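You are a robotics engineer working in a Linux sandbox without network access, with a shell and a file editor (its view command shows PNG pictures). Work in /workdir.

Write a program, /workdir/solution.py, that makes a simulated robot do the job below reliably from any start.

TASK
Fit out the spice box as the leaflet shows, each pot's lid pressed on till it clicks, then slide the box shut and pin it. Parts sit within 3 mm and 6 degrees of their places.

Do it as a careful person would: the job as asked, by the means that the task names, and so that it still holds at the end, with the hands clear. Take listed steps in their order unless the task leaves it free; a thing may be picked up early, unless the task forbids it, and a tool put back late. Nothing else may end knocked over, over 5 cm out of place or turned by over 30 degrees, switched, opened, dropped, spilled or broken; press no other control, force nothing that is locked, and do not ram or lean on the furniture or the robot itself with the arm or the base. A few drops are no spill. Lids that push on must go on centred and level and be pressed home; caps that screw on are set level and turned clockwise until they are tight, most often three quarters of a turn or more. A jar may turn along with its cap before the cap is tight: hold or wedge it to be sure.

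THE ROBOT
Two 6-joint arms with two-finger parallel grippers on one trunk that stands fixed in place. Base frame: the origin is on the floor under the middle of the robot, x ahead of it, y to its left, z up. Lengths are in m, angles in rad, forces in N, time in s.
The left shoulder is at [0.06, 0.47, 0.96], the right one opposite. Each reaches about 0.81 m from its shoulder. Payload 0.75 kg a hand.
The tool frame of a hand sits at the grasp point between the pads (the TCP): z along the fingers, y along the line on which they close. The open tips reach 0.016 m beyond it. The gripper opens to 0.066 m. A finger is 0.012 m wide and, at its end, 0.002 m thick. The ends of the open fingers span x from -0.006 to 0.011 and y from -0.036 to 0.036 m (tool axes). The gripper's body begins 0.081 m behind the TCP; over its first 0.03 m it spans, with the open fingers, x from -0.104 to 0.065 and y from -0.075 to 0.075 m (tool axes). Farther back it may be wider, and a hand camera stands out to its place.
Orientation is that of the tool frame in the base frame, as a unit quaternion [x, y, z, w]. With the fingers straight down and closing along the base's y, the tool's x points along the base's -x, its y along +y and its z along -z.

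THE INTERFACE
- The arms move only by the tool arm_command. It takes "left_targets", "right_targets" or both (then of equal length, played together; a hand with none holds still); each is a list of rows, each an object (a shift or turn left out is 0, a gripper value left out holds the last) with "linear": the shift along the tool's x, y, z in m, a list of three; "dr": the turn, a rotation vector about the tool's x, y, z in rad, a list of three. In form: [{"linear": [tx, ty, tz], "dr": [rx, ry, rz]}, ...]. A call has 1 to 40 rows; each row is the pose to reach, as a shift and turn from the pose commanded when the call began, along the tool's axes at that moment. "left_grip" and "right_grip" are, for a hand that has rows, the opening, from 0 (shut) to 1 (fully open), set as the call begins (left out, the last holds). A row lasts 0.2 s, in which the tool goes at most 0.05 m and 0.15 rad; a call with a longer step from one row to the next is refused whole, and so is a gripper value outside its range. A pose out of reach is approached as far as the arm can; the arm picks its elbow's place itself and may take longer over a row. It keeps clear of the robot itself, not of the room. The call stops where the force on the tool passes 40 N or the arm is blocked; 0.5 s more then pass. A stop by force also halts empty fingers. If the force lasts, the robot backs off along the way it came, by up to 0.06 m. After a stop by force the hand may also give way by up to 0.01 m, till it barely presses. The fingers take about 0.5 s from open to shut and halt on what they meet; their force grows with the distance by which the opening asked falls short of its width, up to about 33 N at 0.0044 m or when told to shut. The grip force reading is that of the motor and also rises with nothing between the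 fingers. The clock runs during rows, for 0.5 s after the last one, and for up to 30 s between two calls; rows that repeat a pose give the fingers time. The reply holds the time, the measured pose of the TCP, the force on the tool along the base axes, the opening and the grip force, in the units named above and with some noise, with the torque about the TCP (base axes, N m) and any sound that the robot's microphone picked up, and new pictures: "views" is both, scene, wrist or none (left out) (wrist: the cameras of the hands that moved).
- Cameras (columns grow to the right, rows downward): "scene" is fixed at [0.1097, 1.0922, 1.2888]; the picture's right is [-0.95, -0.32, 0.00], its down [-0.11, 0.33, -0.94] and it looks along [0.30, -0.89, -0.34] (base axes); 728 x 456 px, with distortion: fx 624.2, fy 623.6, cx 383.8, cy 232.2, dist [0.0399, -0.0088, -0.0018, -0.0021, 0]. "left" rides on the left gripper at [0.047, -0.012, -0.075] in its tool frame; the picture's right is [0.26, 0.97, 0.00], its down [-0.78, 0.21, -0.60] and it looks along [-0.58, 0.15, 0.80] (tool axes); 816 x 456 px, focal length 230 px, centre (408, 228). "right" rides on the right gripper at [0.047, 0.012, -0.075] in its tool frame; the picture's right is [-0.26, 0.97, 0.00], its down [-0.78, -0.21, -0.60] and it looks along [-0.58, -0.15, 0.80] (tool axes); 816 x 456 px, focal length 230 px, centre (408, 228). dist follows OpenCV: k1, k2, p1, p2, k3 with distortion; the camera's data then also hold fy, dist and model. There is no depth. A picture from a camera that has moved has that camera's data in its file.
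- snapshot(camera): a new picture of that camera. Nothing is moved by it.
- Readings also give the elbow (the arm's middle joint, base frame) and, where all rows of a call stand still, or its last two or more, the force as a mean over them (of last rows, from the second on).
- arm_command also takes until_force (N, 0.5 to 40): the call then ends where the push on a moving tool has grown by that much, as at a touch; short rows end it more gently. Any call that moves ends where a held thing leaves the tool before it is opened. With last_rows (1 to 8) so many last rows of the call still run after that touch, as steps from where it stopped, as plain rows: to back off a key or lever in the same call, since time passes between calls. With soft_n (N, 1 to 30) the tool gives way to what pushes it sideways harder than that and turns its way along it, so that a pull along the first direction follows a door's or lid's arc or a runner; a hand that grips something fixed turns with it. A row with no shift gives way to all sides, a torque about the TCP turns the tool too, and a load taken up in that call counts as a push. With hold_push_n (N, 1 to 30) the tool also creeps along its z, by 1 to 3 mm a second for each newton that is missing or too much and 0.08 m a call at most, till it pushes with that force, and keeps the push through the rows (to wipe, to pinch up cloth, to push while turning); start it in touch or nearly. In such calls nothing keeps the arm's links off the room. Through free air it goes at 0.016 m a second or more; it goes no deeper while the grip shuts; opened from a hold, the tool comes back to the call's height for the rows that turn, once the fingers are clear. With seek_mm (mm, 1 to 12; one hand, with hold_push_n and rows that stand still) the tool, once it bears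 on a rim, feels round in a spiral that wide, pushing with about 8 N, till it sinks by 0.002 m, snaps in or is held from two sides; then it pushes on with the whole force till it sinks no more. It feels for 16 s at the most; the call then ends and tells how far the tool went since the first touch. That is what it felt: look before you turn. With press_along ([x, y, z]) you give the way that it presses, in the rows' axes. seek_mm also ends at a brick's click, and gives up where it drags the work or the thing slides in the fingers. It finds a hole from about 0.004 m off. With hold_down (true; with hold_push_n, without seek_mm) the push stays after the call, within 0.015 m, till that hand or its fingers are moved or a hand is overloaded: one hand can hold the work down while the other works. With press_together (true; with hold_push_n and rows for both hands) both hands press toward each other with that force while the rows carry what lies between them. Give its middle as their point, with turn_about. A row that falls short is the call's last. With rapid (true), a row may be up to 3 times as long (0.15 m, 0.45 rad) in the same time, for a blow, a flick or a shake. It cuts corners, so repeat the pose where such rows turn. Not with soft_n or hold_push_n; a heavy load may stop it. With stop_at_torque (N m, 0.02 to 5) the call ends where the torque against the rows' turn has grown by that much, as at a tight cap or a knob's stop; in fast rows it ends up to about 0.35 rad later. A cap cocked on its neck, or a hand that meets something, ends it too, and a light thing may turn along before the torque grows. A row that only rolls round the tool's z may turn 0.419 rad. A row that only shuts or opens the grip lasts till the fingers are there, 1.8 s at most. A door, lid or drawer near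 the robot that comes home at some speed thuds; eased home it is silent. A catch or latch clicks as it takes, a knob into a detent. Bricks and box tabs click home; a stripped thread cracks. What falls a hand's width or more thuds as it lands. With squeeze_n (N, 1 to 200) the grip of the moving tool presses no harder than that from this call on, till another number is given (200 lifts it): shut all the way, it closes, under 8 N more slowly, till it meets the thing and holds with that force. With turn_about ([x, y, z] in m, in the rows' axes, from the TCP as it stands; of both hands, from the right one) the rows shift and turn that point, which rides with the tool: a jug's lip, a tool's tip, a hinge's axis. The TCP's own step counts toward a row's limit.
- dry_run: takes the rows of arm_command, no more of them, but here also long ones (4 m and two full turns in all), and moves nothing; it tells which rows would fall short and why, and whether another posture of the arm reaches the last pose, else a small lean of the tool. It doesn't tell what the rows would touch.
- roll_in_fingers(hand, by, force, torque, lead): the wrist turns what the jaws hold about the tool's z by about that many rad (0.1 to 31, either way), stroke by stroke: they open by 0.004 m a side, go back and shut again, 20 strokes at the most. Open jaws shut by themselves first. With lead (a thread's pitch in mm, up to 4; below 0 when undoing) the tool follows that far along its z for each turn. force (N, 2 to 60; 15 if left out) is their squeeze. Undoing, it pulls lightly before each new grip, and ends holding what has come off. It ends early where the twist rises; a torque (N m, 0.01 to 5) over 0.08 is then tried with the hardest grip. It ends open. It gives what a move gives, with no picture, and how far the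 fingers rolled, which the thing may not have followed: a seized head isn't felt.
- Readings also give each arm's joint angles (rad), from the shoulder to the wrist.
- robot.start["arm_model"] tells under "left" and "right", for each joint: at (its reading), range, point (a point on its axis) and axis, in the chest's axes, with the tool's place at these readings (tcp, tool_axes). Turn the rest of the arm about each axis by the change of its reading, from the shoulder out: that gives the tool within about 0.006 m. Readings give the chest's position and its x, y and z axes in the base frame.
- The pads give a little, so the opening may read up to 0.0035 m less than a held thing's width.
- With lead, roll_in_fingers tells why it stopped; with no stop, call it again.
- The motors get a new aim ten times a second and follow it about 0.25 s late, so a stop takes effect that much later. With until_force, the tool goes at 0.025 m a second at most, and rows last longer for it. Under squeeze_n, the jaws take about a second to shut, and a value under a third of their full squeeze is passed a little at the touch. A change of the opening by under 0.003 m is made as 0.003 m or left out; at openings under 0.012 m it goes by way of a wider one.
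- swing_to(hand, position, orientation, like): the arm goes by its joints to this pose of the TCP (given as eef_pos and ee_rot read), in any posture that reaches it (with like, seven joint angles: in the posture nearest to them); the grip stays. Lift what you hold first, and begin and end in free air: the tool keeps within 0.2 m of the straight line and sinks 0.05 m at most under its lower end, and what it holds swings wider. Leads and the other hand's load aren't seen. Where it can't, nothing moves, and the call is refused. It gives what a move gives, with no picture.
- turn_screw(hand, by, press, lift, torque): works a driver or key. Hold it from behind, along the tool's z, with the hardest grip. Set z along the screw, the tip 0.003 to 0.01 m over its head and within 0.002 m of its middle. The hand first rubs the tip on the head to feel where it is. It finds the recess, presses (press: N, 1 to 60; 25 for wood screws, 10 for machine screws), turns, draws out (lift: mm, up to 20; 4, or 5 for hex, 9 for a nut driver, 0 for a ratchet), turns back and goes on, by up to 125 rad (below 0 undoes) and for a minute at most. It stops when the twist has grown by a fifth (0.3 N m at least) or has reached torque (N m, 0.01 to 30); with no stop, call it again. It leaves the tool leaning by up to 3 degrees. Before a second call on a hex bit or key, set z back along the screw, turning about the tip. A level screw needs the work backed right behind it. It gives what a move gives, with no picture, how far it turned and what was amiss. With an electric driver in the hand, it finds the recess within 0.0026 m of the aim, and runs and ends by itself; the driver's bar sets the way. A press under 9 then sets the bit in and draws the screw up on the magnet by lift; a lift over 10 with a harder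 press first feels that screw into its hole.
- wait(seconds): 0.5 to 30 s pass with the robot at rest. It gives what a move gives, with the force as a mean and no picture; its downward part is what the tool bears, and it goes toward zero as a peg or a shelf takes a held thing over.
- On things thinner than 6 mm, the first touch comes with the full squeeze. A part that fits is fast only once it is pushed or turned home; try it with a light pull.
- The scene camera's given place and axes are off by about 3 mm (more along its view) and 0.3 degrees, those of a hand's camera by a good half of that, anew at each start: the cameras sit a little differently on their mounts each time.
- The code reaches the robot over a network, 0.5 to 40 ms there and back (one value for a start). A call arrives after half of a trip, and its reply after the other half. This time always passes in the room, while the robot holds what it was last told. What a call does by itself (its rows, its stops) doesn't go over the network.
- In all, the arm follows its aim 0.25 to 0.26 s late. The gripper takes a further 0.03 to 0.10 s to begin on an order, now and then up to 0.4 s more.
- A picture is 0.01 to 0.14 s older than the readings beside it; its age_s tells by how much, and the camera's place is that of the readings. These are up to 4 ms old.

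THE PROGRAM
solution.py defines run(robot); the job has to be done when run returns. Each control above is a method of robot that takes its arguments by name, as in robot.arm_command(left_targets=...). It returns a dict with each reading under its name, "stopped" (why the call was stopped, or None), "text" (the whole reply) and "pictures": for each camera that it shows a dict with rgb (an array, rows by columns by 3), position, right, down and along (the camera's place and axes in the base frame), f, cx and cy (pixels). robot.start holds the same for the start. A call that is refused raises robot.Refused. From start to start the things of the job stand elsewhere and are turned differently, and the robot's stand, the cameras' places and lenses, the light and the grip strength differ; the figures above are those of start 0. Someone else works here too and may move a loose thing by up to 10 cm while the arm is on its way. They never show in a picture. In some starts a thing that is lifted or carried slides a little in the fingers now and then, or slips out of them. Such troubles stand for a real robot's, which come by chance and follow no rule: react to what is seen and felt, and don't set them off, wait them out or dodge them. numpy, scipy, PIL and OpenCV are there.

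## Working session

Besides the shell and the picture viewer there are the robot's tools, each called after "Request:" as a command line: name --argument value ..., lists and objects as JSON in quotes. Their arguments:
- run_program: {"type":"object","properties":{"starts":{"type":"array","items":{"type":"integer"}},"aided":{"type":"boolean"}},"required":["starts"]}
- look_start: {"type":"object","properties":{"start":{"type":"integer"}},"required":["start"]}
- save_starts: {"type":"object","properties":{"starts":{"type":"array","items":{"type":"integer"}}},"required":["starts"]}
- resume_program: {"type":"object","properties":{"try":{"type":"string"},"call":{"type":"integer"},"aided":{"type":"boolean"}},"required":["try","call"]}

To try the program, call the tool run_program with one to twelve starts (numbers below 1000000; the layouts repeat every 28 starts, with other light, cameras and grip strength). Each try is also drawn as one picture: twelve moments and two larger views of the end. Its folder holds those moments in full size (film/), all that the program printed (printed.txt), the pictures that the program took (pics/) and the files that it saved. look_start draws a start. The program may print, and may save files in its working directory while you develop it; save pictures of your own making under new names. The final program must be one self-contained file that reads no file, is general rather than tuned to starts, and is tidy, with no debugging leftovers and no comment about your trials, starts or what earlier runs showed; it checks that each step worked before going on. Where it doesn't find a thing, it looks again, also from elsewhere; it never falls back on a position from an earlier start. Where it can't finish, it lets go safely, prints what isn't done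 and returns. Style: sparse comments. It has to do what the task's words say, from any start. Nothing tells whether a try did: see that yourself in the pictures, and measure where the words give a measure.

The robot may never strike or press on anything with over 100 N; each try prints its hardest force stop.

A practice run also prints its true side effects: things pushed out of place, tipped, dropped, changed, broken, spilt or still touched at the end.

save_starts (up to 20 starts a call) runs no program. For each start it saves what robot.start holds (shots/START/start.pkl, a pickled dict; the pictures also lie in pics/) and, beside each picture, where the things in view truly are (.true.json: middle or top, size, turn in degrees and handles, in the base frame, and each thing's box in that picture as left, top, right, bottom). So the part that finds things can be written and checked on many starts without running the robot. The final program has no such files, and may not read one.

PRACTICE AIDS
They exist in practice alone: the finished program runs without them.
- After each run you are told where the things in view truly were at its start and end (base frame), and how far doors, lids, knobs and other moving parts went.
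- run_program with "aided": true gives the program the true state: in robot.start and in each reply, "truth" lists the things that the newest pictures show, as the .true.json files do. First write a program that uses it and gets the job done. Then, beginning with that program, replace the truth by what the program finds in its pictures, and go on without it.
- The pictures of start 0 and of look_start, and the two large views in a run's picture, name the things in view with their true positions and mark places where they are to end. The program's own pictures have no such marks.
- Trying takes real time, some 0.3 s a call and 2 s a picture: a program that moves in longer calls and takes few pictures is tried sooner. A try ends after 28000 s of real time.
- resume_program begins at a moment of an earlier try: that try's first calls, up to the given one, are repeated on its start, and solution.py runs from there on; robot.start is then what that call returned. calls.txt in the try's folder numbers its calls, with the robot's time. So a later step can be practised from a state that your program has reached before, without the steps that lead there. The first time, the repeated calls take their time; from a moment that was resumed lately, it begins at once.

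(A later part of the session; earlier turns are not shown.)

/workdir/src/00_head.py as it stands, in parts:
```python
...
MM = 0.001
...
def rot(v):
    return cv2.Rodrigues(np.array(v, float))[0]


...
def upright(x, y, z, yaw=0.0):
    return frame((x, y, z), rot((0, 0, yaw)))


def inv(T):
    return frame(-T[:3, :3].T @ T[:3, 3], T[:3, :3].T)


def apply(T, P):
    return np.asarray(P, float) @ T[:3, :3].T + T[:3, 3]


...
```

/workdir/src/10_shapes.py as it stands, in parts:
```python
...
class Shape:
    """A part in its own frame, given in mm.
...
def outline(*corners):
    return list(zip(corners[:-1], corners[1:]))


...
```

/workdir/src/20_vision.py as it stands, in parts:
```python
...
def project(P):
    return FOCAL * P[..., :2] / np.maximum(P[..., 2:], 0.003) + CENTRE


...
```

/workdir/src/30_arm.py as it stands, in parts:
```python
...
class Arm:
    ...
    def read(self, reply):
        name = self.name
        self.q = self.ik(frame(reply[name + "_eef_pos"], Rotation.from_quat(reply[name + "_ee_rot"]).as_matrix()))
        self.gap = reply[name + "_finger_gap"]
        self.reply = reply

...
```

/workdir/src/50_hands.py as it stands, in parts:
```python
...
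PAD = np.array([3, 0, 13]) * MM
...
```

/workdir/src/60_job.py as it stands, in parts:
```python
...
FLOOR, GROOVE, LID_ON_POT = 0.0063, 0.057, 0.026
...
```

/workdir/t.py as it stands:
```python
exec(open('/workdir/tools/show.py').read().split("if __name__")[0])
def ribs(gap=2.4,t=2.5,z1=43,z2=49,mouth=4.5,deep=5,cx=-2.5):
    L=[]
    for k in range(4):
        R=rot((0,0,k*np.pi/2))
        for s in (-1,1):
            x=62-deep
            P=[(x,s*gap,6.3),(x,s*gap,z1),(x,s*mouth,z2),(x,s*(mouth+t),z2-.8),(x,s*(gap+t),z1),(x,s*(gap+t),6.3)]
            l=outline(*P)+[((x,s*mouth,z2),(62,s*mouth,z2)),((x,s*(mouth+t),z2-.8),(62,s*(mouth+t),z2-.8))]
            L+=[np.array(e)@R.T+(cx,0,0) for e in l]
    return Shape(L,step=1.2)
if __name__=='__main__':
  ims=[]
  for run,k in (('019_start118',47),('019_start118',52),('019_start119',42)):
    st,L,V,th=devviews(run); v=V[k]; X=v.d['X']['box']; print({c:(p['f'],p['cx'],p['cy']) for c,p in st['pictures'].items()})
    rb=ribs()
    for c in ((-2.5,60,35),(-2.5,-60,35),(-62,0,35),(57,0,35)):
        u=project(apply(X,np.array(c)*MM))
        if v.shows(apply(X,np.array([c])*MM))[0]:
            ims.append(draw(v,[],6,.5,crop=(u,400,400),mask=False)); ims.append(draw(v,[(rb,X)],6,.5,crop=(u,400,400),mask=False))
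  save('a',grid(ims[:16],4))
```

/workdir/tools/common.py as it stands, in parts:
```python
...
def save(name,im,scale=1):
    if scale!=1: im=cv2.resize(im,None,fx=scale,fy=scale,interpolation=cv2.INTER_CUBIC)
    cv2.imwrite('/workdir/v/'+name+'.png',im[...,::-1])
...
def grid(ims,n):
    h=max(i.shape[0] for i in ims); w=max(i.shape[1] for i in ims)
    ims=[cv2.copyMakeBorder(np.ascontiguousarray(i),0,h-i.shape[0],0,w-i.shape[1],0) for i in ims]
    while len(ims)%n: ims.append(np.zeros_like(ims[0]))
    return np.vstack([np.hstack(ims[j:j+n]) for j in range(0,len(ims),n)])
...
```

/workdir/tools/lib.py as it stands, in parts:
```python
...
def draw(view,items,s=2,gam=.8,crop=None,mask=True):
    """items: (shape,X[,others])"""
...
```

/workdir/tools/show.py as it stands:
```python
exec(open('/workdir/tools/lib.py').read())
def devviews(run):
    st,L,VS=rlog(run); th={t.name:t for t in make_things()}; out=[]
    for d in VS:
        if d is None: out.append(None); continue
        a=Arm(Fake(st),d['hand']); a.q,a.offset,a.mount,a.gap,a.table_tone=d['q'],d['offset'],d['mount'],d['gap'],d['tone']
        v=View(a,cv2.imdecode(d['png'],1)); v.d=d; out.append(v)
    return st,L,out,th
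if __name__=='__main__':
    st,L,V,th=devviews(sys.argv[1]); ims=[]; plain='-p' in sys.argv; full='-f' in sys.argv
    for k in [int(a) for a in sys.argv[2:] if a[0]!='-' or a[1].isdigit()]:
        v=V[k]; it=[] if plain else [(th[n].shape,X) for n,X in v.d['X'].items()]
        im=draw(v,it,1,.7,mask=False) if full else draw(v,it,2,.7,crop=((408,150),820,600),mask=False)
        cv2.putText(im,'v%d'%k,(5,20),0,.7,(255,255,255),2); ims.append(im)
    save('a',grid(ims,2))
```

View /workdir/v/a.png

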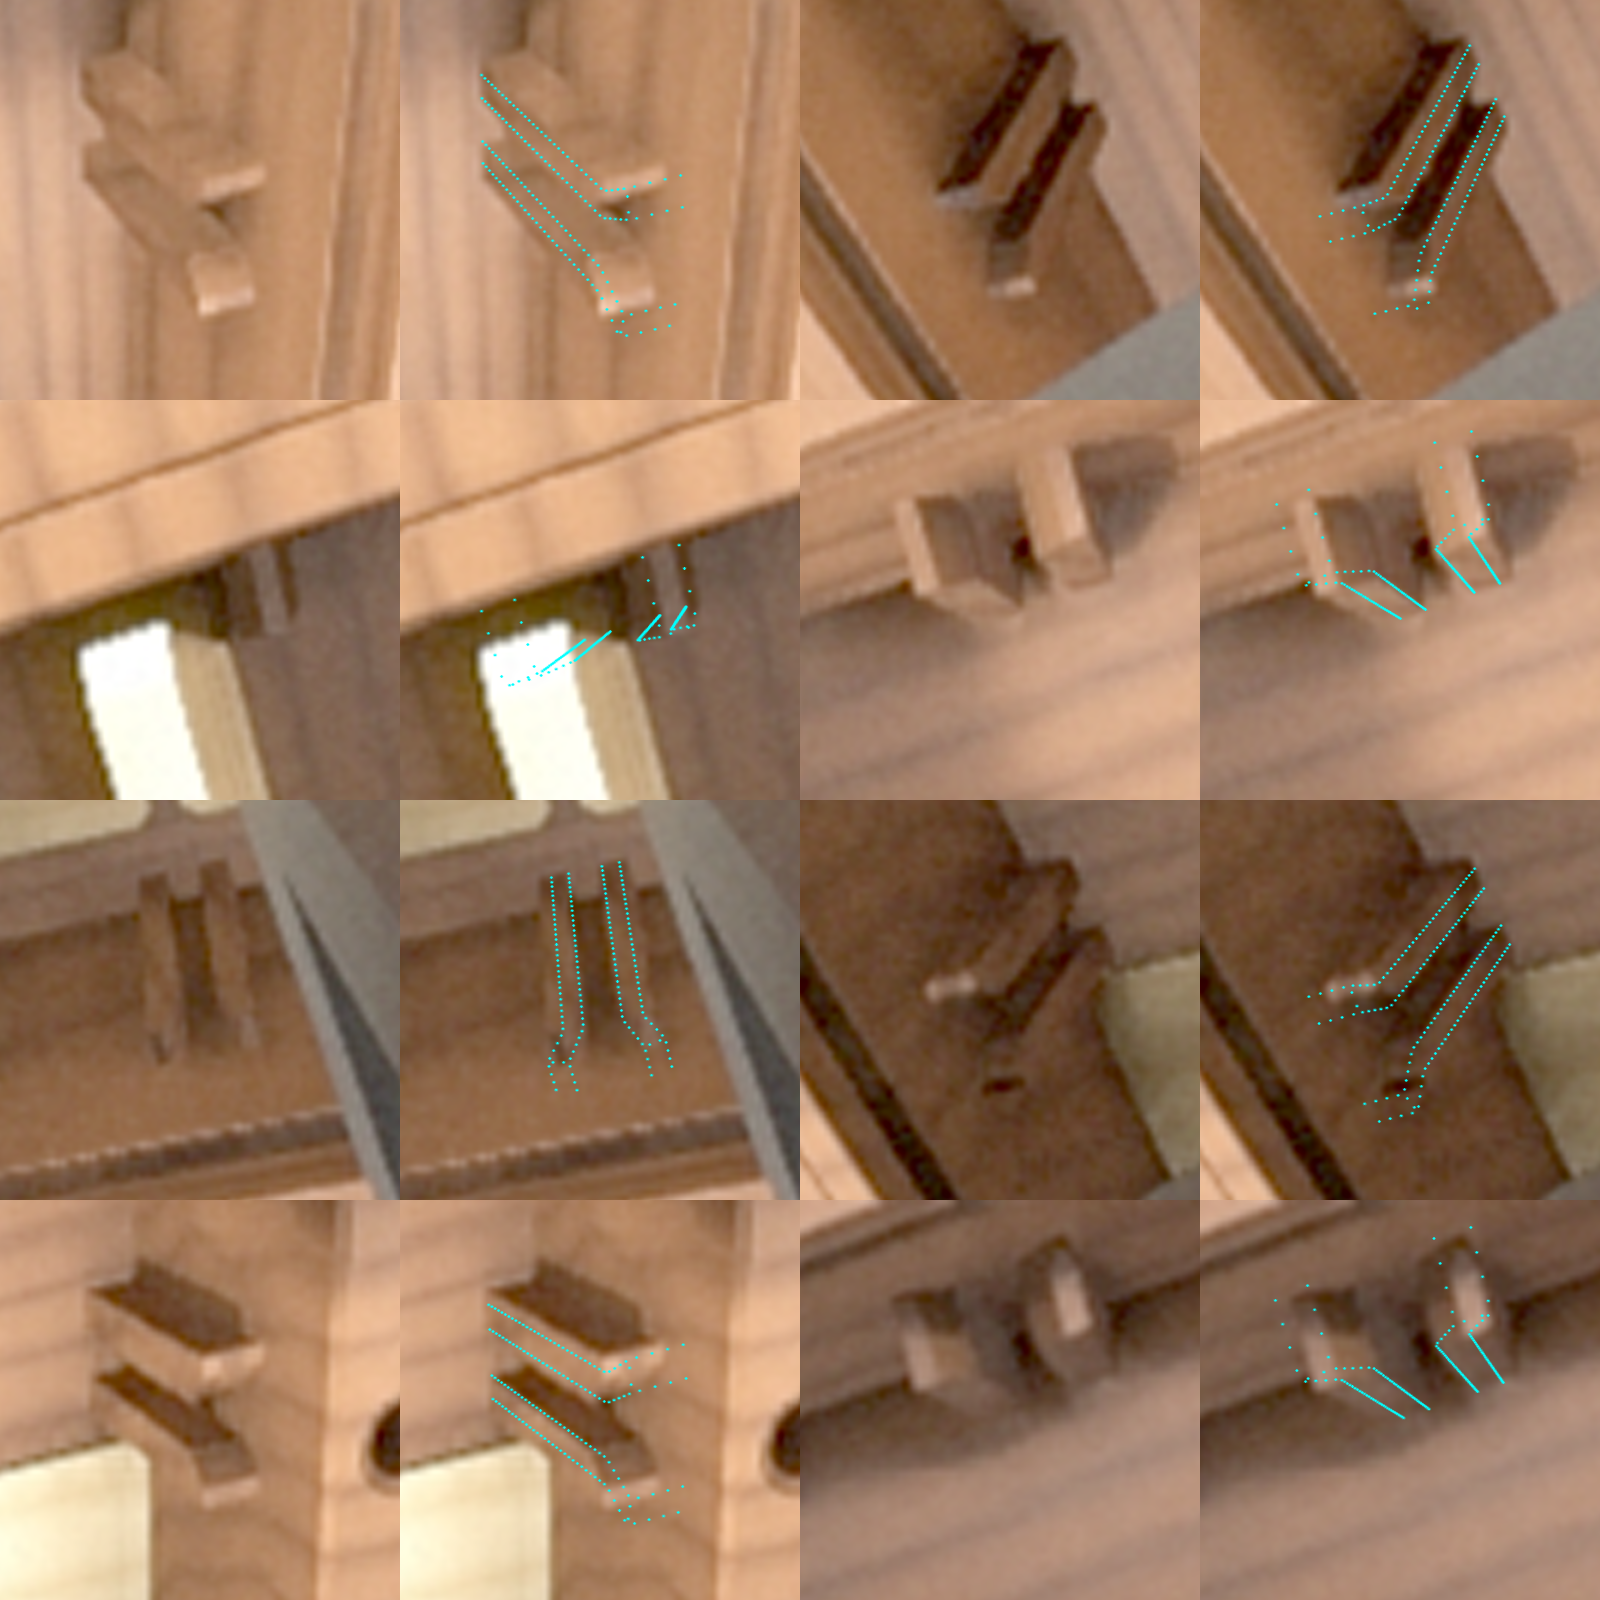

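```bash
cd /workdir && export OMP_NUM_THREADS=1 && cat > t2.py <<'EOF'
exec(open('/workdir/t.py').read().split("if __name__")[0])
st,L,V,th=devviews('019_start121'); rb=ribs(2.4,2,39,45,4.5); ims=[]
for k in (38,39,40):
    v=V[k]; X=v.d['X']
    ims+= [draw(v,[],3,.55,crop=((400,170),540,1000),mask=False)]
save('a',grid(ims,3))
EOF
python3 t2.py
```

```text
Traceback (most recent call last):
  File "/workdir/t2.py", line 1, in <module>
    exec(open('/workdir/t.py').read().split("if __name__")[0])
    ~~~~^^^^^^^^^^^^^^^^^^^^^^^^^^^^^^^^^^^^^^^^^^^^^^^^^^^^^^
  File "<string>", line 1
    exec(open('/workdir/tools/show.py').read().split("
                                                     ^
SyntaxError: unterminated string literal (detected at line 1)
```

View /workdir/v/a.png

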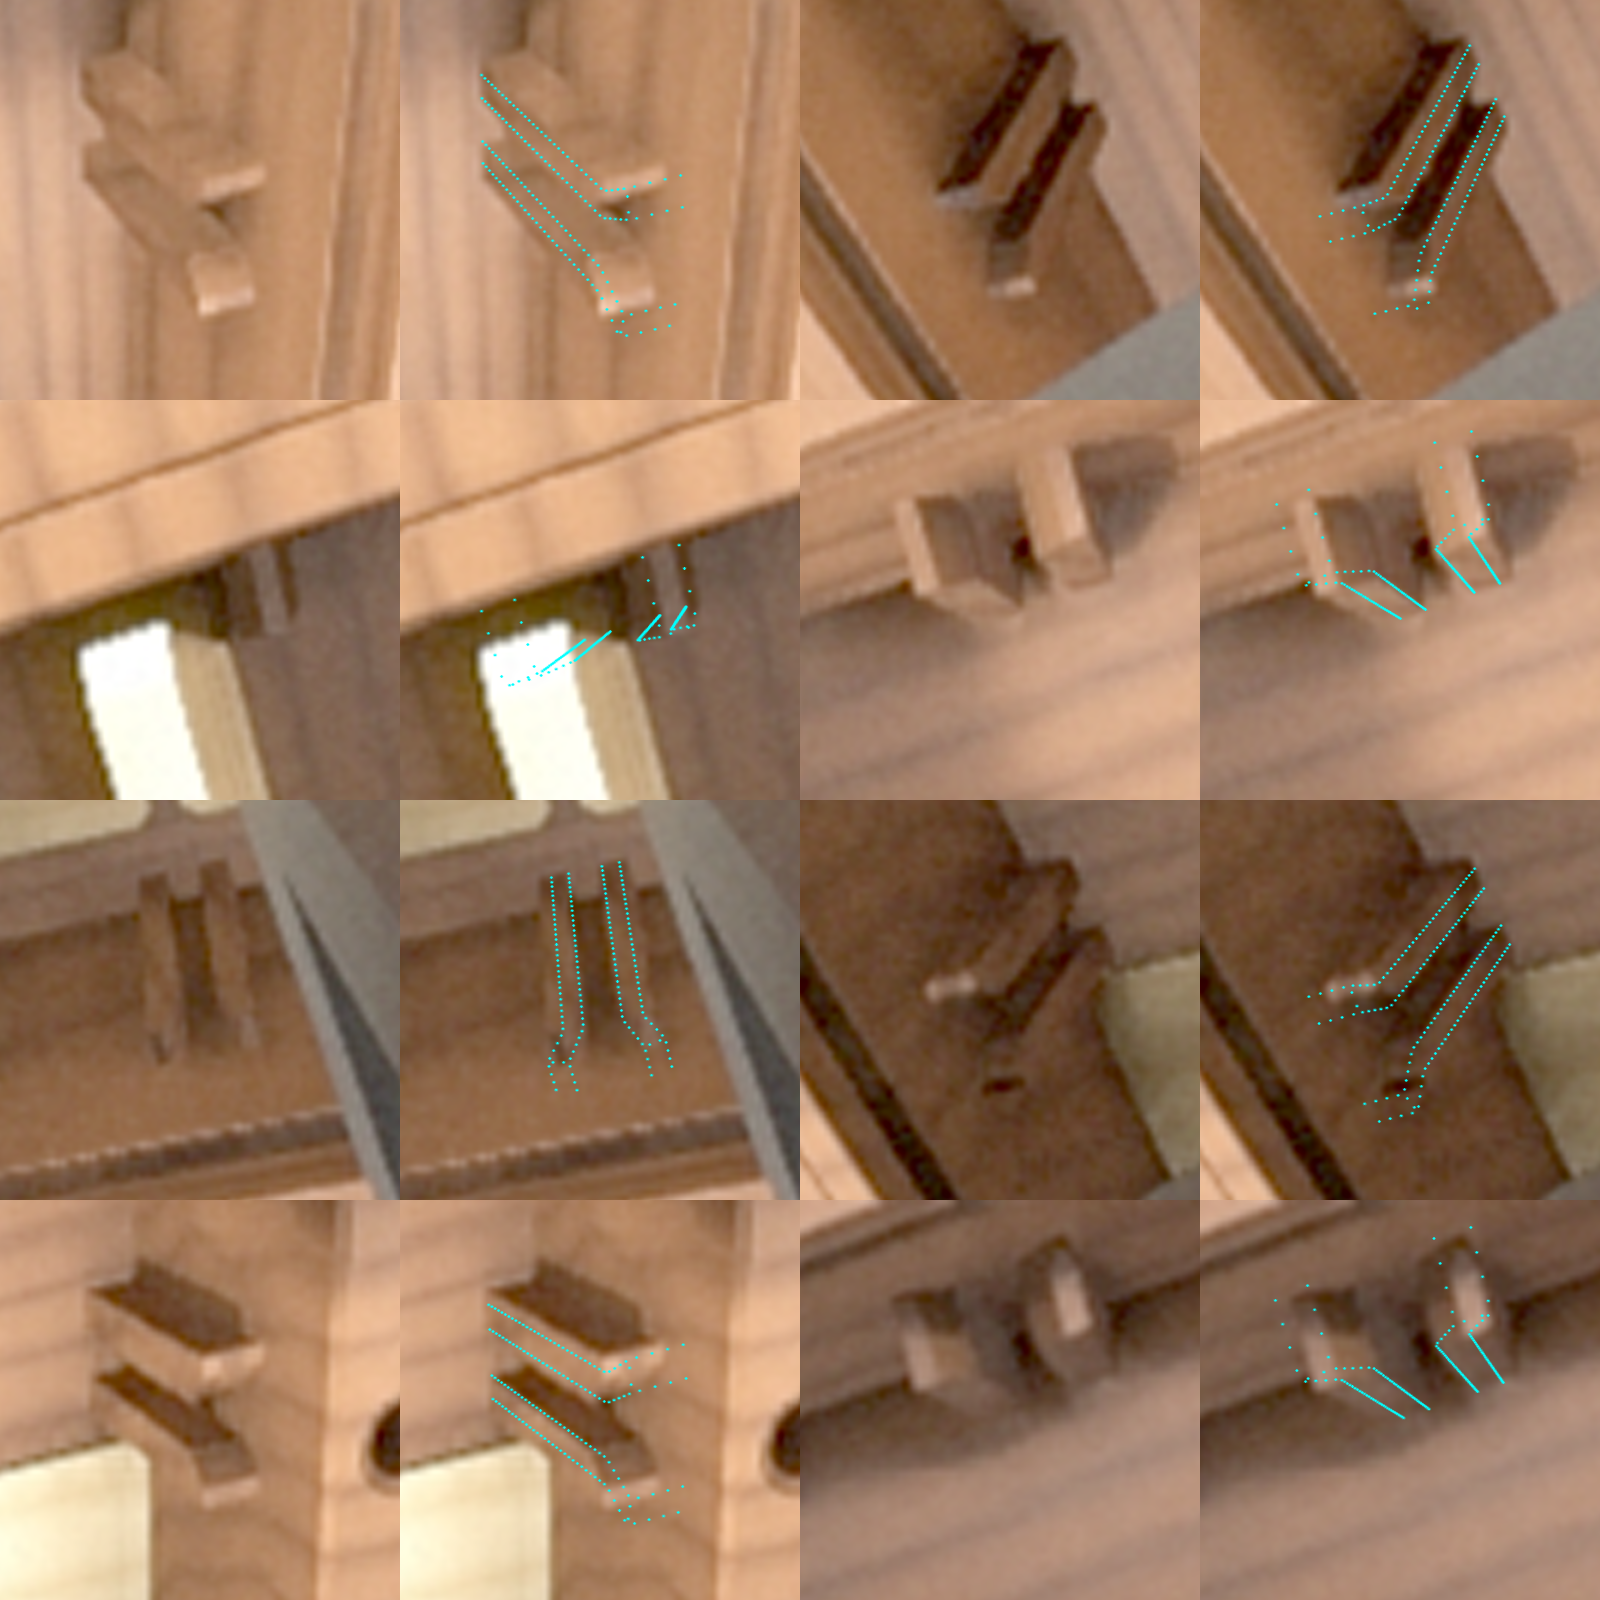

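```bash
cd /workdir && export OMP_NUM_THREADS=1 && python3 - <<'EOF'
s=open('tools/show.py').read()
a,b=s.split("if __name__=='__main__':")
open('tools/dv.py','w').write(a+'''def ribs(gap=2.4,t=2,z1=39,z2=45,mouth=4.5,deep=5,cx=-2.5):
    L=[]
    for k in range(4):
        R=rot((0,0,k*np.pi/2))
        for s in (-1,1):
            x=62-deep
            P=[(x,s*gap,6.3),(x,s*gap,z1),(x,s*mouth,z2),(x,s*(mouth+t),z2-.8),(x,s*(gap+t),z1),(x,s*(gap+t),6.3)]
            l=outline(*P)+[((x,s*mouth,z2),(62,s*mouth,z2)),((x,s*(mouth+t),z2-.8),(62,s*(mouth+t),z2-.8))]
            L+=[np.array(e)@R.T+(cx,0,0) for e in l]
    return Shape(L,step=1.2)
''')
EOF
cat > t2.py <<'EOF'
exec(open('/workdir/tools/dv.py').read())
st,L,V,th=devviews('019_start121'); ims=[]
for k in (38,39,40):
    v=V[k]; X=v.d['X']
    ims+= [draw(v,[],3,.55,crop=((400,170),500,900),mask=False)]
save('a',grid(ims,3))
EOF
python3 t2.py
```

```text
(no output)
```

View /workdir/v/a.png

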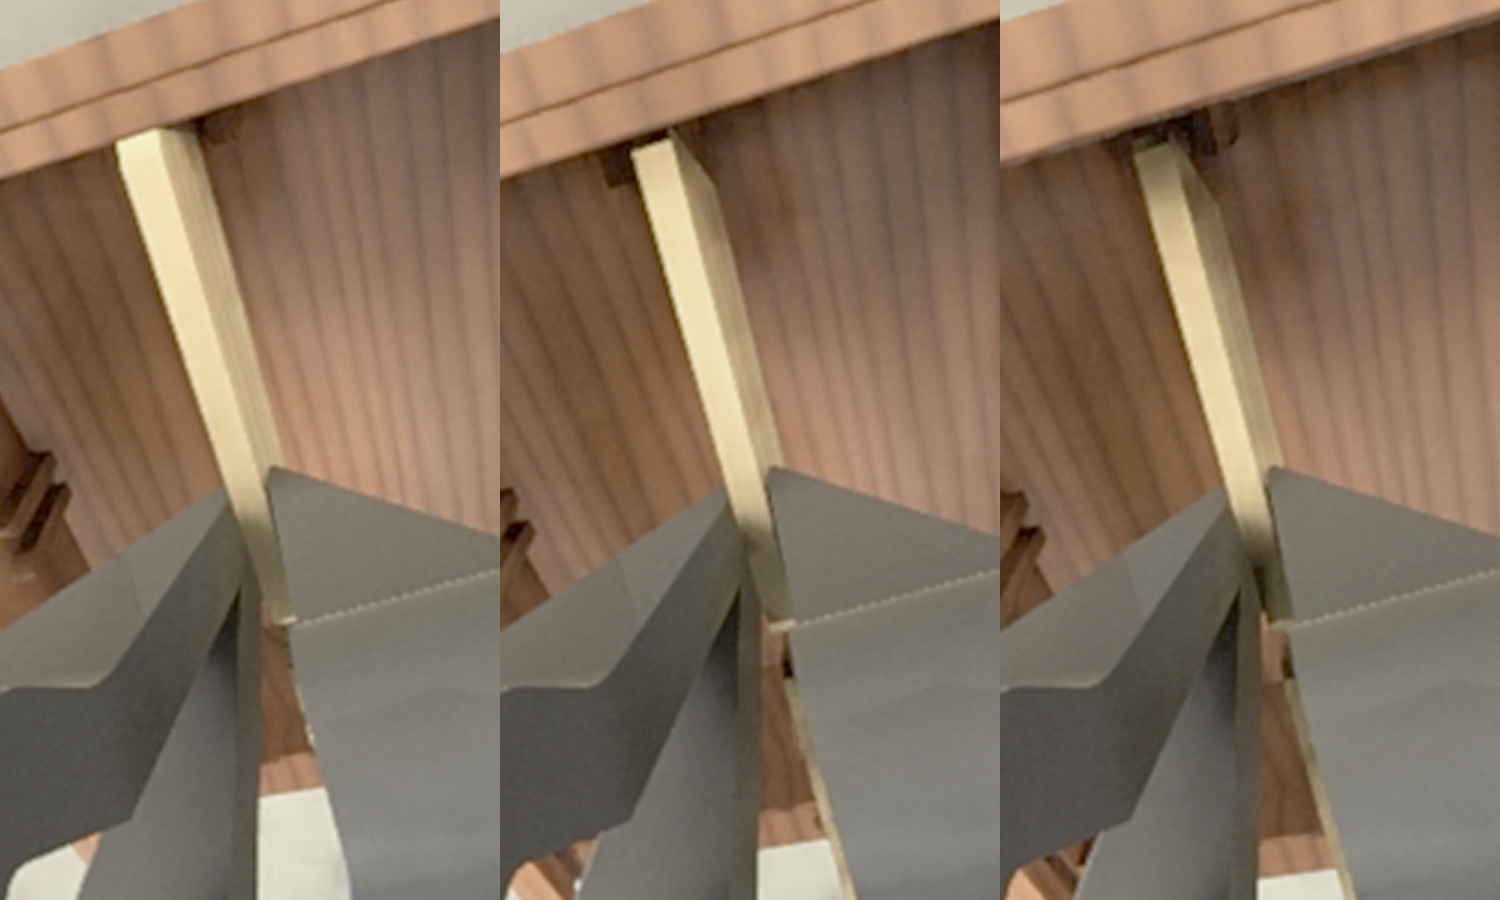

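```bash
cd /workdir && export OMP_NUM_THREADS=1 && cat > t2.py <<'EOF'
exec(open('/workdir/tools/dv.py').read())
import re
np.set_printoptions(precision=1)
for name,yaw in(('lower divider',0),('upper divider',np.pi/2)):
  print(name)
  for run in sorted(glob.glob('/workdir/runs/01[79]_*')):
    run=run.split('/')[-1]; st,L,V,th=devviews(run); row=[]; sg=None
    for k,v in enumerate(V):
        if v is None or v.d['held']!=name or 'box' not in v.d['X']: continue
        X=v.d['X']; seat=X['box']@upright(-.0025,0,FLOOR,yaw); rel=inv(seat)@X[name]; tool=inv(seat)@inv(v.d['mount'])
        if np.hypot(*rel[:2,3])>.02 or rel[2,3]>.07: continue
        sg=np.sign(tool[0,0]); inh=inv(X[name])@inv(v.d['mount'])
        row.append('%2.0f:%4.1f/%3.0f'%(rel[2,3]*1000,rel[0,3]*1000*sg,-rel[2,0]*np.sign(rel[0,0])*sg*-1000))
        lean=tool[0,2]*sg; px=apply(tool,PAD)[0]*sg
    if sg: print(run[9:].rjust(3),'%+d'%sg,'lean%5.2f pad%3.0f'%(lean,px*1000),' '.join(row))
EOF
python3 t2.py
```

```text
lower divider
 84 -1 lean-0.00 pad 20 70:-0.4/  4 44:-0.2/-19 28:-0.0/ -8  9: 1.0/ 17  1: 0.1/  0
 85 +1 lean 0.14 pad 30 70:-0.6/ -3 46: 0.5/-34 31: 0.3/ 12 20: 0.5/  9 69:-0.3/ -5 45:-0.7/ -5 28: 0.5/  8 16: 0.1/ 13 45: 0.8/ -0 30: 0.4/ 11 17: 0.1/  7 41: 2.9/  7 31: 2.3/ 10 27: 0.5/-16 68: 0.6/ -0 47: 2.0/  3 36: 2.5/-10 67: 1.7/  3 45: 0.3/  2 30:-0.6/-10 17:-5.9/-32 43: 0.3/-11 31:-0.2/  7 12: 0.5/ -7 12: 0.1/ -3 11:-0.0/ -5
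 93 -1 lean 0.01 pad 20 68:-0.7/  5 46: 0.1/ -4 28: 0.3/ -4  9:-0.3/ -6  1: 1.2/ 10
 96 -1 lean 0.02 pad 20 70:-0.6/ -0 46: 0.1/-16 29: 0.8/-10  7: 0.4/ -4 -0: 1.2/ 18
112 -1 lean-0.03 pad 16 67:-0.1/  9 55: 1.0/ 27 53:-0.6/ -6 44: 0.5/ -6 34: 0.4/  8 25: 0.3/ -8  9: 0.9/  8  0:-0.4/ -2
113 +1 lean-0.08 pad 18 65: 0.9/  5 67:-0.2/  1 54: 0.0/-118 55: 0.1/ -4 56: 0.4/ -3 46: 0.1/ 11 34: 0.7/ 12 22: 1.4/ 23  9: 1.7/ 23 -0: 1.7/ 31
114 -1 lean-0.02 pad 16 65:-0.4/  2 55:-0.1/  3 43: 0.8/ -6 35: 0.8/ -7 22: 1.2/  8 10: 0.8/-10  0: 0.9/ 17
115 -1 lean-0.02 pad 16 68: 0.2/  4 67:-0.8/ -8 68:-0.5/ -5 53:-0.6/ -6 44: 0.6/  6 34: 1.1/ -1 23: 0.7/ -5 11: 0.6/ -2  0: 1.6/ 24
116 +1 lean-0.01 pad 17 65: 0.5/  0 54: 0.7/ -7 47:-0.3/ -3 34:-0.1/  0 22: 0.6/  3 10: 0.4/  2 -0: 0.3/  2
117 +1 lean-0.02 pad 16 65: 1.2/  2 67: 1.4/ 12 65: 0.4/  3 53: 0.4/  1 45:-0.2/  2 36: 0.0/  4 22: 0.8/ 30 10: 0.2/-12 -0: 4.8/113
118 -1 lean 0.14 pad 13 65: 0.7/-26 67: 0.6/ 15 53: 0.6/ -6 47: 0.8/  0 46: 0.1/  1 36: 0.3/ -1 29:-5.3/-193 23:-7.4/-322
119 -1 lean-0.00 pad 18 68: 1.7/ 23 67:-0.9/ -4 68:-0.1/  1 54: 1.4/ -0 54: 0.2/  9 45: 1.0/-25 41: 2.8/ 17
120 +1 lean 0.09 pad 17 67:-0.0/  0 54: 1.1/-18 53: 0.4/-11 56:-0.6/-37 47:-0.3/ -3 34: 0.2/ -1 24: 0.5/ -3  8:-0.3/  1 -1: 1.3/ 16
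121 -1 lean 0.23 pad 16 67: 0.9/  4 65: 0.8/  6 54: 1.4/ 23 54:-0.0/  0 45: 0.2/-29 33: 0.5/ -1 25:-0.6/-36 14:-8.1/-216  5:-1.8/ -7
122 +1 lean 0.00 pad 17 67: 0.4/  1 53: 1.4/ -1 55: 0.7/  6 46: 0.2/  5 34: 0.7/ -1 23: 1.6/ 21 10: 0.4/-13 -0: 1.8/ 23
123 +1 lean-0.06 pad 15 69: 0.1/  5 55:-0.3/ -5 56: 0.2/ -3 46:-0.2/ -0 35:-0.1/ -4 23:-0.1/-14 11: 0.5/ 23  2: 0.2/-15
upper divider
 84 +1 lean 0.39 pad-21 69: 0.5/  6 47: 0.2/ -1 45:-0.3/  1 68:-0.1/  2 53:-0.5/-24 53:-2.7/-145 68: 0.6/  1 47:-0.5/-14 45:-0.7/-12 70:-1.9/ -2 50:-5.7/-214 68: 0.7/  4 46:-0.4/  8 28: 0.7/ 11  8:-0.3/  4  7:-0.9/  2  6:-1.2/ -6
 93 +1 lean-0.02 pad-20 68: 0.5/ -3 44: 0.4/ -1 28: 1.1/ -1  8:-0.2/ -0  2: 0.4/  9
 96 +1 lean-0.02 pad-18 70: 0.6/  5 44: 0.2/  8 29: 0.3/ -2 10:-0.1/ -2  2:-0.1/  3
112 +1 lean-0.00 pad 25 67: 0.2/  0 54: 0.3/  4 45: 0.1/ -6 34:-0.2/  7 23: 0.9/ 12  9: 0.8/  8 -1: 0.4/ 17
113 -1 lean 0.03 pad 23 65: 0.9/ -4 68: 0.1/ -2 55:-0.1/-11 44:-0.1/ -7 36: 0.3/  8 25:-1.5/-32 11:-0.1/ 10 -0: 0.6/ 17
114 +1 lean-0.07 pad 24 67: 0.3/ -0 55: 0.1/  4 44: 0.5/ -8 35: 0.1/  4 22: 0.4/ -5  9: 0.4/ -1  1: 0.6/  2
115 +1 lean-0.05 pad 25 66: 0.8/ -5 55:-0.3/ -6 46:-0.1/  2 35: 0.7/ 20 23: 1.3/ 25  9: 0.9/ 24  0: 0.8/ 20
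116 -1 lean-0.00 pad 24 66: 0.2/  2 54:-0.0/  5 44:-0.8/-18 35:-0.0/ -2 25: 0.2/ -6  8: 0.7/ 16  1: 0.2/  9
117 -1 lean-0.10 pad 24 66: 0.3/  7 53:-0.2/-21 44: 0.3/ -8 33: 1.1/ 27 22: 4.1/ 81 17: 2.8/ 17
118 +1 lean-0.02 pad 24 67: 0.9/ -0 69:-0.4/  2 55: 0.1/ 13 45:-0.0/ -8 34:-0.2/ -3 23:-0.3/  1  9: 0.8/  8  2: 0.4/  2
120 -1 lean-0.05 pad 24 67:-0.4/ -9 55:-0.4/-11 45: 0.6/  9 36: 0.3/ 11 24: 1.2/ 24  8: 0.1/  9  1: 0.3/  6
122 -1 lean 0.04 pad 25 65:-0.1/ -5 55:-0.0/ -2 47:-0.7/-20 36:-0.8/-17 25:-0.7/ -8  9:-0.4/  5 -2: 1.5/ 23
123 -1 lean-0.01 pad 23 64: 0.9/ -1 69: 1.0/  8 66:-1.0/ -5 55:-0.0/ -7 47:-0.4/-11 37: 0.2/ 10 24: 0.6/  7 10: 1.0/ 12 -1: 0.3/ 27
```

```bash
cd /workdir && export OMP_NUM_THREADS=1 && cat > t2.py <<'EOF'
exec(open('/workdir/tools/dv.py').read())
ims=[]
for run,ks in (('019_start118',(41,42,43,44,45,46,47)),('019_start121',(32,33,34,35,36,37,38)),('019_start119',(32,33,34,36,37,38,39)),('019_start112',(32,33,34,35,36,37,38))):
    st,L,V,th=devviews(run); name='lower divider'; X0=V[ks[0]].d['X'][name]
    sg=np.sign((V[ks[0]].d['mount']@X0)[0,0]); u=project(apply(X0,np.array([sg*60,0,20])*MM))
    for k in ks:
        v=V[k]; im=draw(v,[],7,.6,crop=(u+(0,3),230,260),mask=False).copy(); cv2.putText(im,'%s v%d'%(run[-3:],k),(3,250),0,.6,(0,0,255),2); ims.append(im)
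save('a',grid(ims,7))
EOF
python3 t2.py
```

```text
(no output)
```

View /workdir/v/a.png

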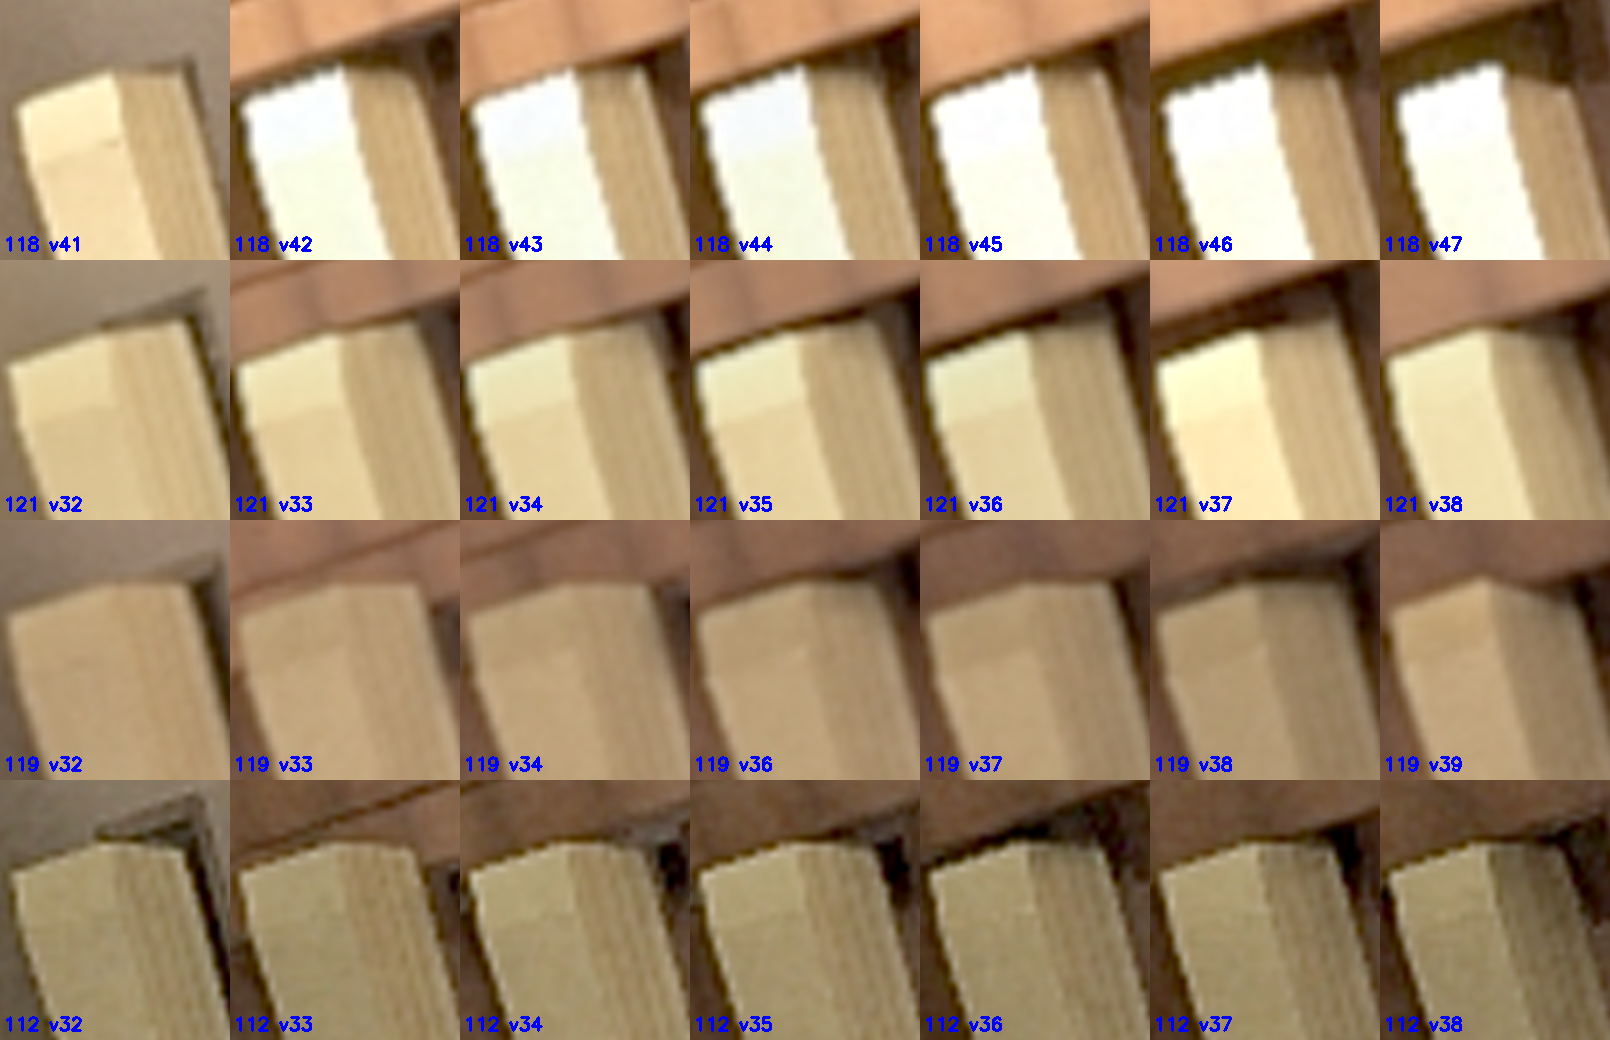

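```bash
cd /workdir && for s in 115 116 117 118; do echo "#### $s"; sed -n '/===== slide the box/,/===== pin it/p' runs/019_start$s/notes.txt | grep -v "relocate\|take\|CHECK\|err \|gap 1.* \[.*\]$" | cut -c1-130 | head -34; done
```

```text
#### 115
[580 v161] ===== slide the box shut
[580 v161] fetch sliding lid (np.float64(0.28), 0.15)
[587 v163]   track sliding lid q 0.68 seen 0.73 like 0.91 False
[598 v166] rel [146.4   1.2   1.8  -3.    2.1   2.8] True [ 375.8 -198.7 1581. ]
[602 v167] rel [144.    0.4   4.9   7.3 -12.1  -3.4] True [ 376.3 -198.2 1580.5]
[604 v168] rel [135.2   0.8   0.6  -2.7   5.    2. ] False [ 376.3 -198.2 1580.5]
[607 v169] rel [119.2  -0.3   0.9   1.    1.1   1.9] False [ 376.3 -198.2 1580.5]
[610 v170] rel [89.3  0.3  1.  -0.4 -2.4 -1.5] False [ 376.3 -198.2 1580.5]
[613 v171] rel [51.2  0.3  1.  -4.6  1.1 -2. ] True [ 375.9 -199.1 1582.6]
[619 v172] rel [15.4 -0.1  0.9 -8.1  1.4 -7.6] True [ 376.1 -201.2 1580.8]
[624 v173] rel [ 1.8  0.1  0.3 -2.8 -7.6 -7.7] True [ 375.7 -203.6 1582.4]
[626 v174] rel [-0.4  0.4 -0.2  0.1  3.4  6.2] True [ 375.3 -205.2 1583.6]
[629 v175] locate sliding lid q 0.87 seen 0.45 like 0.82 [ 0.6 -0.2 -0.5  1.3 -4.1  1.2]
[629 v175] confirm sliding lid True [ 0.2  0.2 -0.5]
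[629 v175] ===== pin it
#### 116
[558 v154] ===== slide the box shut
[559 v154] fetch sliding lid (np.float64(0.09), 0.0)
[577 v159] rel [147.3   0.    3.5   8.3  -9.2  -6.5] True [  385.7  -155.7 -1569.4]
[580 v160] rel [141.    2.1   1.3  -7.1  19.3   5.2] True [  385.2  -156.6 -1571.4]
[583 v161] rel [135.5  -0.8   1.9   1.1  -6.8  -9.3] True [  385.1  -156.2 -1566.8]
[589 v162] rel [119.4   1.    0.5  -5.2  13.2   1.3] False [  385.1  -156.2 -1566.8]
[592 v163] rel [ 90.    0.5   0.6 -10.3  27.2   9.2] False [  385.1  -156.2 -1566.8]
[598 v164] rel [ 50.   -0.5   0.8 -11.   13.9   1.2] True [  385.8  -155.9 -1571.2]
[602 v165] rel [15.7  0.8  0.5 -5.9 -4.1  1.2] True [  385.7  -155.4 -1569.7]
[605 v166] rel [ 1.  -0.3 -0.1 -5.5 -7.   0.7] True [  386.   -154.3 -1572.4]
[610 v167]   track box q 0.88 seen 0.28 like 0.81 [-3.8  1.  -2.2  2.5 -7.5 -1.4]
[610 v167] rel [ 1.  -1.3  0.7 -3.5 -5.   0.7] True [  387.7  -150.7 -1575.9]
[613 v168]   track box q 0.92 seen 0.33 like 1.00 [-5.9 -1.   0.8 -1.6 -5.6 -1.2]
[613 v168] locate sliding lid q 0.75 seen 0.65 like 0.91 [ 6.5  1.2  0.1  0.5  9.6 -0.6]
[613 v168] confirm sliding lid True [ 7.4 -0.2  0.1]
[615 v169] locate sliding lid q 0.79 seen 0.61 like 0.97 [ 7.1  0.1  0.3  5.8  7.4 -5.5]
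[615 v169] confirm sliding lid True [7.1 0.1 0.3]
[617 v170] locate sliding lid q 0.87 seen 0.41 like 0.00 [ 7.1 -0.2  0.1  2.7  6.7 -7.3]
[617 v170] confirm sliding lid True [ 7.1 -0.2  0.1]
[619 v171] locate sliding lid q 0.76 seen 0.75 like 0.85 [ 7.3 -0.   0.3 -1.2 10.2 -4.8]
[619 v171] confirm sliding lid True [ 7.3 -0.   0.3]
[619 v171] TROUBLE the sliding lid is not in its place
[621 v172] locate sliding lid q 0.73 seen 0.52 like 0.89 [ 1.6  0.5  0.5  6.6 -5.6 -1. ]
[623 v173] locate sliding lid q 0.72 seen 0.54 like 0.79 [-0.6 -0.8  0.7 -3.6 14.8 -0.5]
[630 v174] rel [-1.2  0.9  0.9  0.3  5.7  2.1] True [  386.9  -145.6 -1577.1]
[634 v175] rel [-2.8 -0.3  1.  -3.6  4.   1.1] True [  386.6  -145.9 -1576.3]
[637 v176] locate sliding lid q 0.79 seen 0.56 like 0.87 [-0.9 -0.1  0.1  2.7  6.8 -1.4]
[637 v176] confirm sliding lid True [-3.7 -0.4  0.1]
[639 v177]   track box q 0.96 seen 0.45 like 1.00 [-8.9  1.5  1.3  2.9  4.6 -1.5]
[639 v177] locate sliding lid q 0.76 seen 0.64 like 0.97 [ 4.6 -0.1  0.3  3.   8.1 -1.5]
[639 v177] confirm sliding lid True [ 4.6 -0.1  0.3]
[641 v178] locate sliding lid q 0.76 seen 0.75 like 0.84 [ 5.  -0.2  0.4  5.7  6.7 -6.8]
[641 v178] confirm sliding lid True [ 5.  -0.2  0.4]
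[643 v179] locate sliding lid q 0.89 seen 0.58 like 0.62 [ 5.  -0.8  0.3 -2.8 -2.   2.3]
#### 117
[546 v151] ===== slide the box shut
[547 v151] fetch sliding lid (np.float64(0.28), 0.0)
[562 v156] rel [147.2   0.1   1.6  -6.6   2.6   5.7] True [  456.2  -220.7 -2354.8]
[566 v157] rel [141.2   0.7   1.9 -12.8   3.3  15.9] True [  455.5  -221.3 -2362.4]
[568 v158] rel [135.8   0.3   0.9  -4.   -0.7   0.2] True [  455.1  -221.2 -2363.7]
[571 v159] rel [120.7  -0.    0.8  -1.1   0.7  -3. ] False [  455.1  -221.2 -2363.7]
[574 v160] rel [89.3  0.5 -0.   9.2 15.2 -0.9] False [  455.1  -221.2 -2363.7]
[579 v161] rel [51.1 -0.4  1.1 -8.2 -5.3 -6.6] True [  455.9  -220.6 -2354.6]
[583 v162] rel [13.9  0.1  1.2 -7.4 -0.  -7.3] True [  455.8  -221.  -2353.9]
[589 v163] rel [-0.2 -0.5  0.2 -2.2 -4.3  0.5] True [  456.8  -220.7 -2357.5]
[591 v164] rel [  0.5   0.5  -1.5  -0.5 -13.8  -6. ] True [  456.7  -220.4 -2352.7]
[594 v165] locate sliding lid q 0.79 seen 0.58 like 0.86 [ 0.8  0.5 -1.8  4.4 -0.8 -6.7]
[594 v165] confirm sliding lid True [ 1.3  1.  -1.8]
[594 v165] ===== pin it
#### 118
[647 v171] ===== slide the box shut
[648 v171] fetch sliding lid (np.float64(0.01), 0.0)
[668 v176] rel [147.9   1.    1.  -10.5   9.1   7.8] True [ 461.  -273.8 1832.8]
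[671 v177] rel [143.4  -0.3   1.  -11.7  14.9   3.6] True [ 461.1 -274.1 1835.1]
[675 v178] rel [136.1   0.6   0.8 -12.6  13.7   1.8] False [ 461.1 -274.1 1835.1]
[677 v179] rel [120.9   0.9  -0.    5.    9.    4.1] False [ 461.1 -274.1 1835.1]
[680 v180] rel [89.7  0.1  1.  -1.6  3.9  5.2] False [ 461.1 -274.1 1835.1]
[686 v181] rel [49.4  0.1  0.7 -6.   2.2 -4.5] False [ 461.1 -274.1 1835.1]
[692 v182] rel [13.6  0.7  0.6 -9.   4.3 -9.6] False [ 461.1 -274.1 1835.1]
[698 v183] rel [-1.2  0.2  0.6  1.8 -4.2 -0.2] False [ 461.1 -274.1 1835.1]
[700 v184] rel [-1.4  0.   0.1 -1.2 -0.4  1.4] False [ 461.1 -274.1 1835.1]
[703 v185] confirm sliding lid False [-1.4  0.   0. ]
[705 v186] confirm sliding lid False [0. 0. 0.]
[707 v187] confirm sliding lid False [0. 0. 0.]
[710 v188] confirm sliding lid False [0. 0. 0.]
[710 v188] TROUBLE the sliding lid is not in its place
[743 v203] TROUBLE the sliding lid is nowhere to be seen
[775 v217] TROUBLE the sliding lid is nowhere to be seen
[805 v231] TROUBLE the sliding lid is nowhere to be seen
[836 v245] TROUBLE the sliding lid is nowhere to be seen
[866 v259] TROUBLE the sliding lid is nowhere to be seen
[867 v259] real 1308 s
```

```bash
cd /workdir && export OMP_NUM_THREADS=1 && python3 tools/show.py 019_start115 169 171 173 175 -f; sed -n '/===== pin it/,$p' runs/019_start115/notes.txt | grep -v "relocate\|take\|CHECK\|err \|track" | cut -c1-130 | head -40
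```

```text
[629 v175] ===== pin it
[630 v175] fetch pin None
[639 v177] gap 12.5 [ 0.2  0.4 -0.2 -5.2 -7.   3.2]
[641 v178] feel pin q 0.65 0.69 seen 0.67 gap 12.5 [ 1.   0.2 -1.5  0.4 25.   1.1]
[643 v179] feel pin q 0.58 0.69 seen 0.68 gap 12.5 [ -2.8  -0.9   5.5  -0.3 -77.8  -1.4]
[647 v179] fetch pin (np.float64(0.7), 0.6)
[650 v180] fetch pin (np.float64(0.7), 0.6)
[660 v182] gap 12.2 [-0.8 -1.   0.1  6.2  0.8 -1.5]
[662 v183] feel pin q 0.77 0.83 seen 0.64 gap 12.2 [-1.6 -0.4  1.7 -4.5 57.6  7.2]
[665 v184] feel pin q 0.50 0.58 seen 0.63 gap 12.5 [ -2.8  -0.6   3.4  -1.3 127.6   2.5]
[668 v185] feel pin q 0.73 0.73 seen 0.66 gap 12.5 [-2.2 -0.6  3.1 -2.1 92.2  7. ]
[671 v186] feel pin q 0.52 0.58 seen 0.65 gap 12.5 [ -2.5  -0.6   3.2  -0.3 113.3   4.1]
[675 v187] feel pin q 0.56 0.61 seen 0.64 gap 12.5 [ -2.5  -0.6   3.1  -0.6 114.5   4.2]
[675 v187] rel [ -1.3   0.2  35.6 -12.   24.   -2.5] True [ 375.2 -207.  1589.3]
[679 v188] feel pin q 0.67 0.67 seen 0.71 gap 12.5 [-2.3 -0.7  4.6  0.4 86.1  3.5]
[679 v188] rel [  1.9   0.   35.    0.7 -35.    3.3] True [ 375.3 -207.  1589. ]
[682 v189] feel pin q 0.53 0.60 seen 0.75 gap 12.5 [ -5.   -1.4  10.9  -5.6 257.8  11.9]
[682 v189] rel [ -0.2  -0.1  36.6  11.7 173.5   0.9] True [ 375.6 -207.  1587.9]
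[685 v190] feel pin q 0.61 0.62 seen 0.76 gap 12.5 [ -4.8  -1.2  10.7   4.9 272.3   8.3]
[685 v190] rel [ -0.7   0.1  33.9  -7.4   8.  -11.2] True [ 375.5 -207.2 1595.2]
[689 v191] feel pin q 0.64 0.75 seen 0.55 gap 12.5 [ -6.5  -1.7  13.6   2.4 232.8   6.3]
[689 v191] rel [  4.8  -1.6  24.4  -1.9 -35.    6.3] True [ 375.7 -207.3 1600.2]
[693 v192] feel pin q 0.68 0.69 seen 0.56 gap 12.5 [ -6.3  -1.5  13.2  12.9 236.8   2.3]
[693 v192] rel [-0.1  0.8 25.3 -7.9  8.5  2.5] False [ 375.7 -207.3 1600.2]
[698 v193] feel pin q 0.69 0.71 seen 0.48 gap 12.5 [ -6.4  -1.5  13.3  13.  240.    1.7]
[698 v193] rel [ 1.1  1.3 17.4 -3.3  6.9  1.7] False [ 375.7 -207.3 1600.2]
[700 v194] feel pin q 0.73 0.75 seen 0.44 gap 12.5 [ -6.7  -1.8  13.2  16.  243.    0.8]
[700 v194] rel [  4.    4.   17.3  13.1 -36.4   3.5] False [ 375.7 -207.3 1600.2]
[701 v194] push 2 [ -1.8  -3.3 -15.  -25.6  30.7   2.8]
[702 v194] push 5 [  5.1  -1.4  -0.7  -8.1 -12.3   3.4]
[704 v195] feel pin q 0.30 0.32 seen 0.41 gap 12.2 [ -7.8   0.6  13.6  -4.3 218.7  -1.8]
[704 v195] rel [-2.9  2.   1.4  4.2  4.9  3.4] False [ 375.7 -207.3 1600.2]
[707 v196] locate pin q 0.38 seen 0.55 like 0.11 [-0.1  5.4 -0.3  1.1  0.4  0. ]
[707 v196] confirm pin False [0. 0. 0.]
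[710 v197] locate pin q 0.41 seen 0.61 like 0.58 [-0.9 -1.4 -0.   0.1 -0.3 -0. ]
[710 v197] confirm pin False [0. 0. 0.]
[712 v198] locate pin q 0.55 seen 0.59 like 0.76 [ 1.   1.  -0.   0.   0.3  0. ]
[712 v198] confirm pin False [0. 0. 0.]
[714 v199] locate pin q 0.46 seen 0.59 like 0.34 [-0.9 -0.7 -0.  -0.1 -0.1  0. ]
[714 v199] confirm pin False [0. 0. 0.]
```

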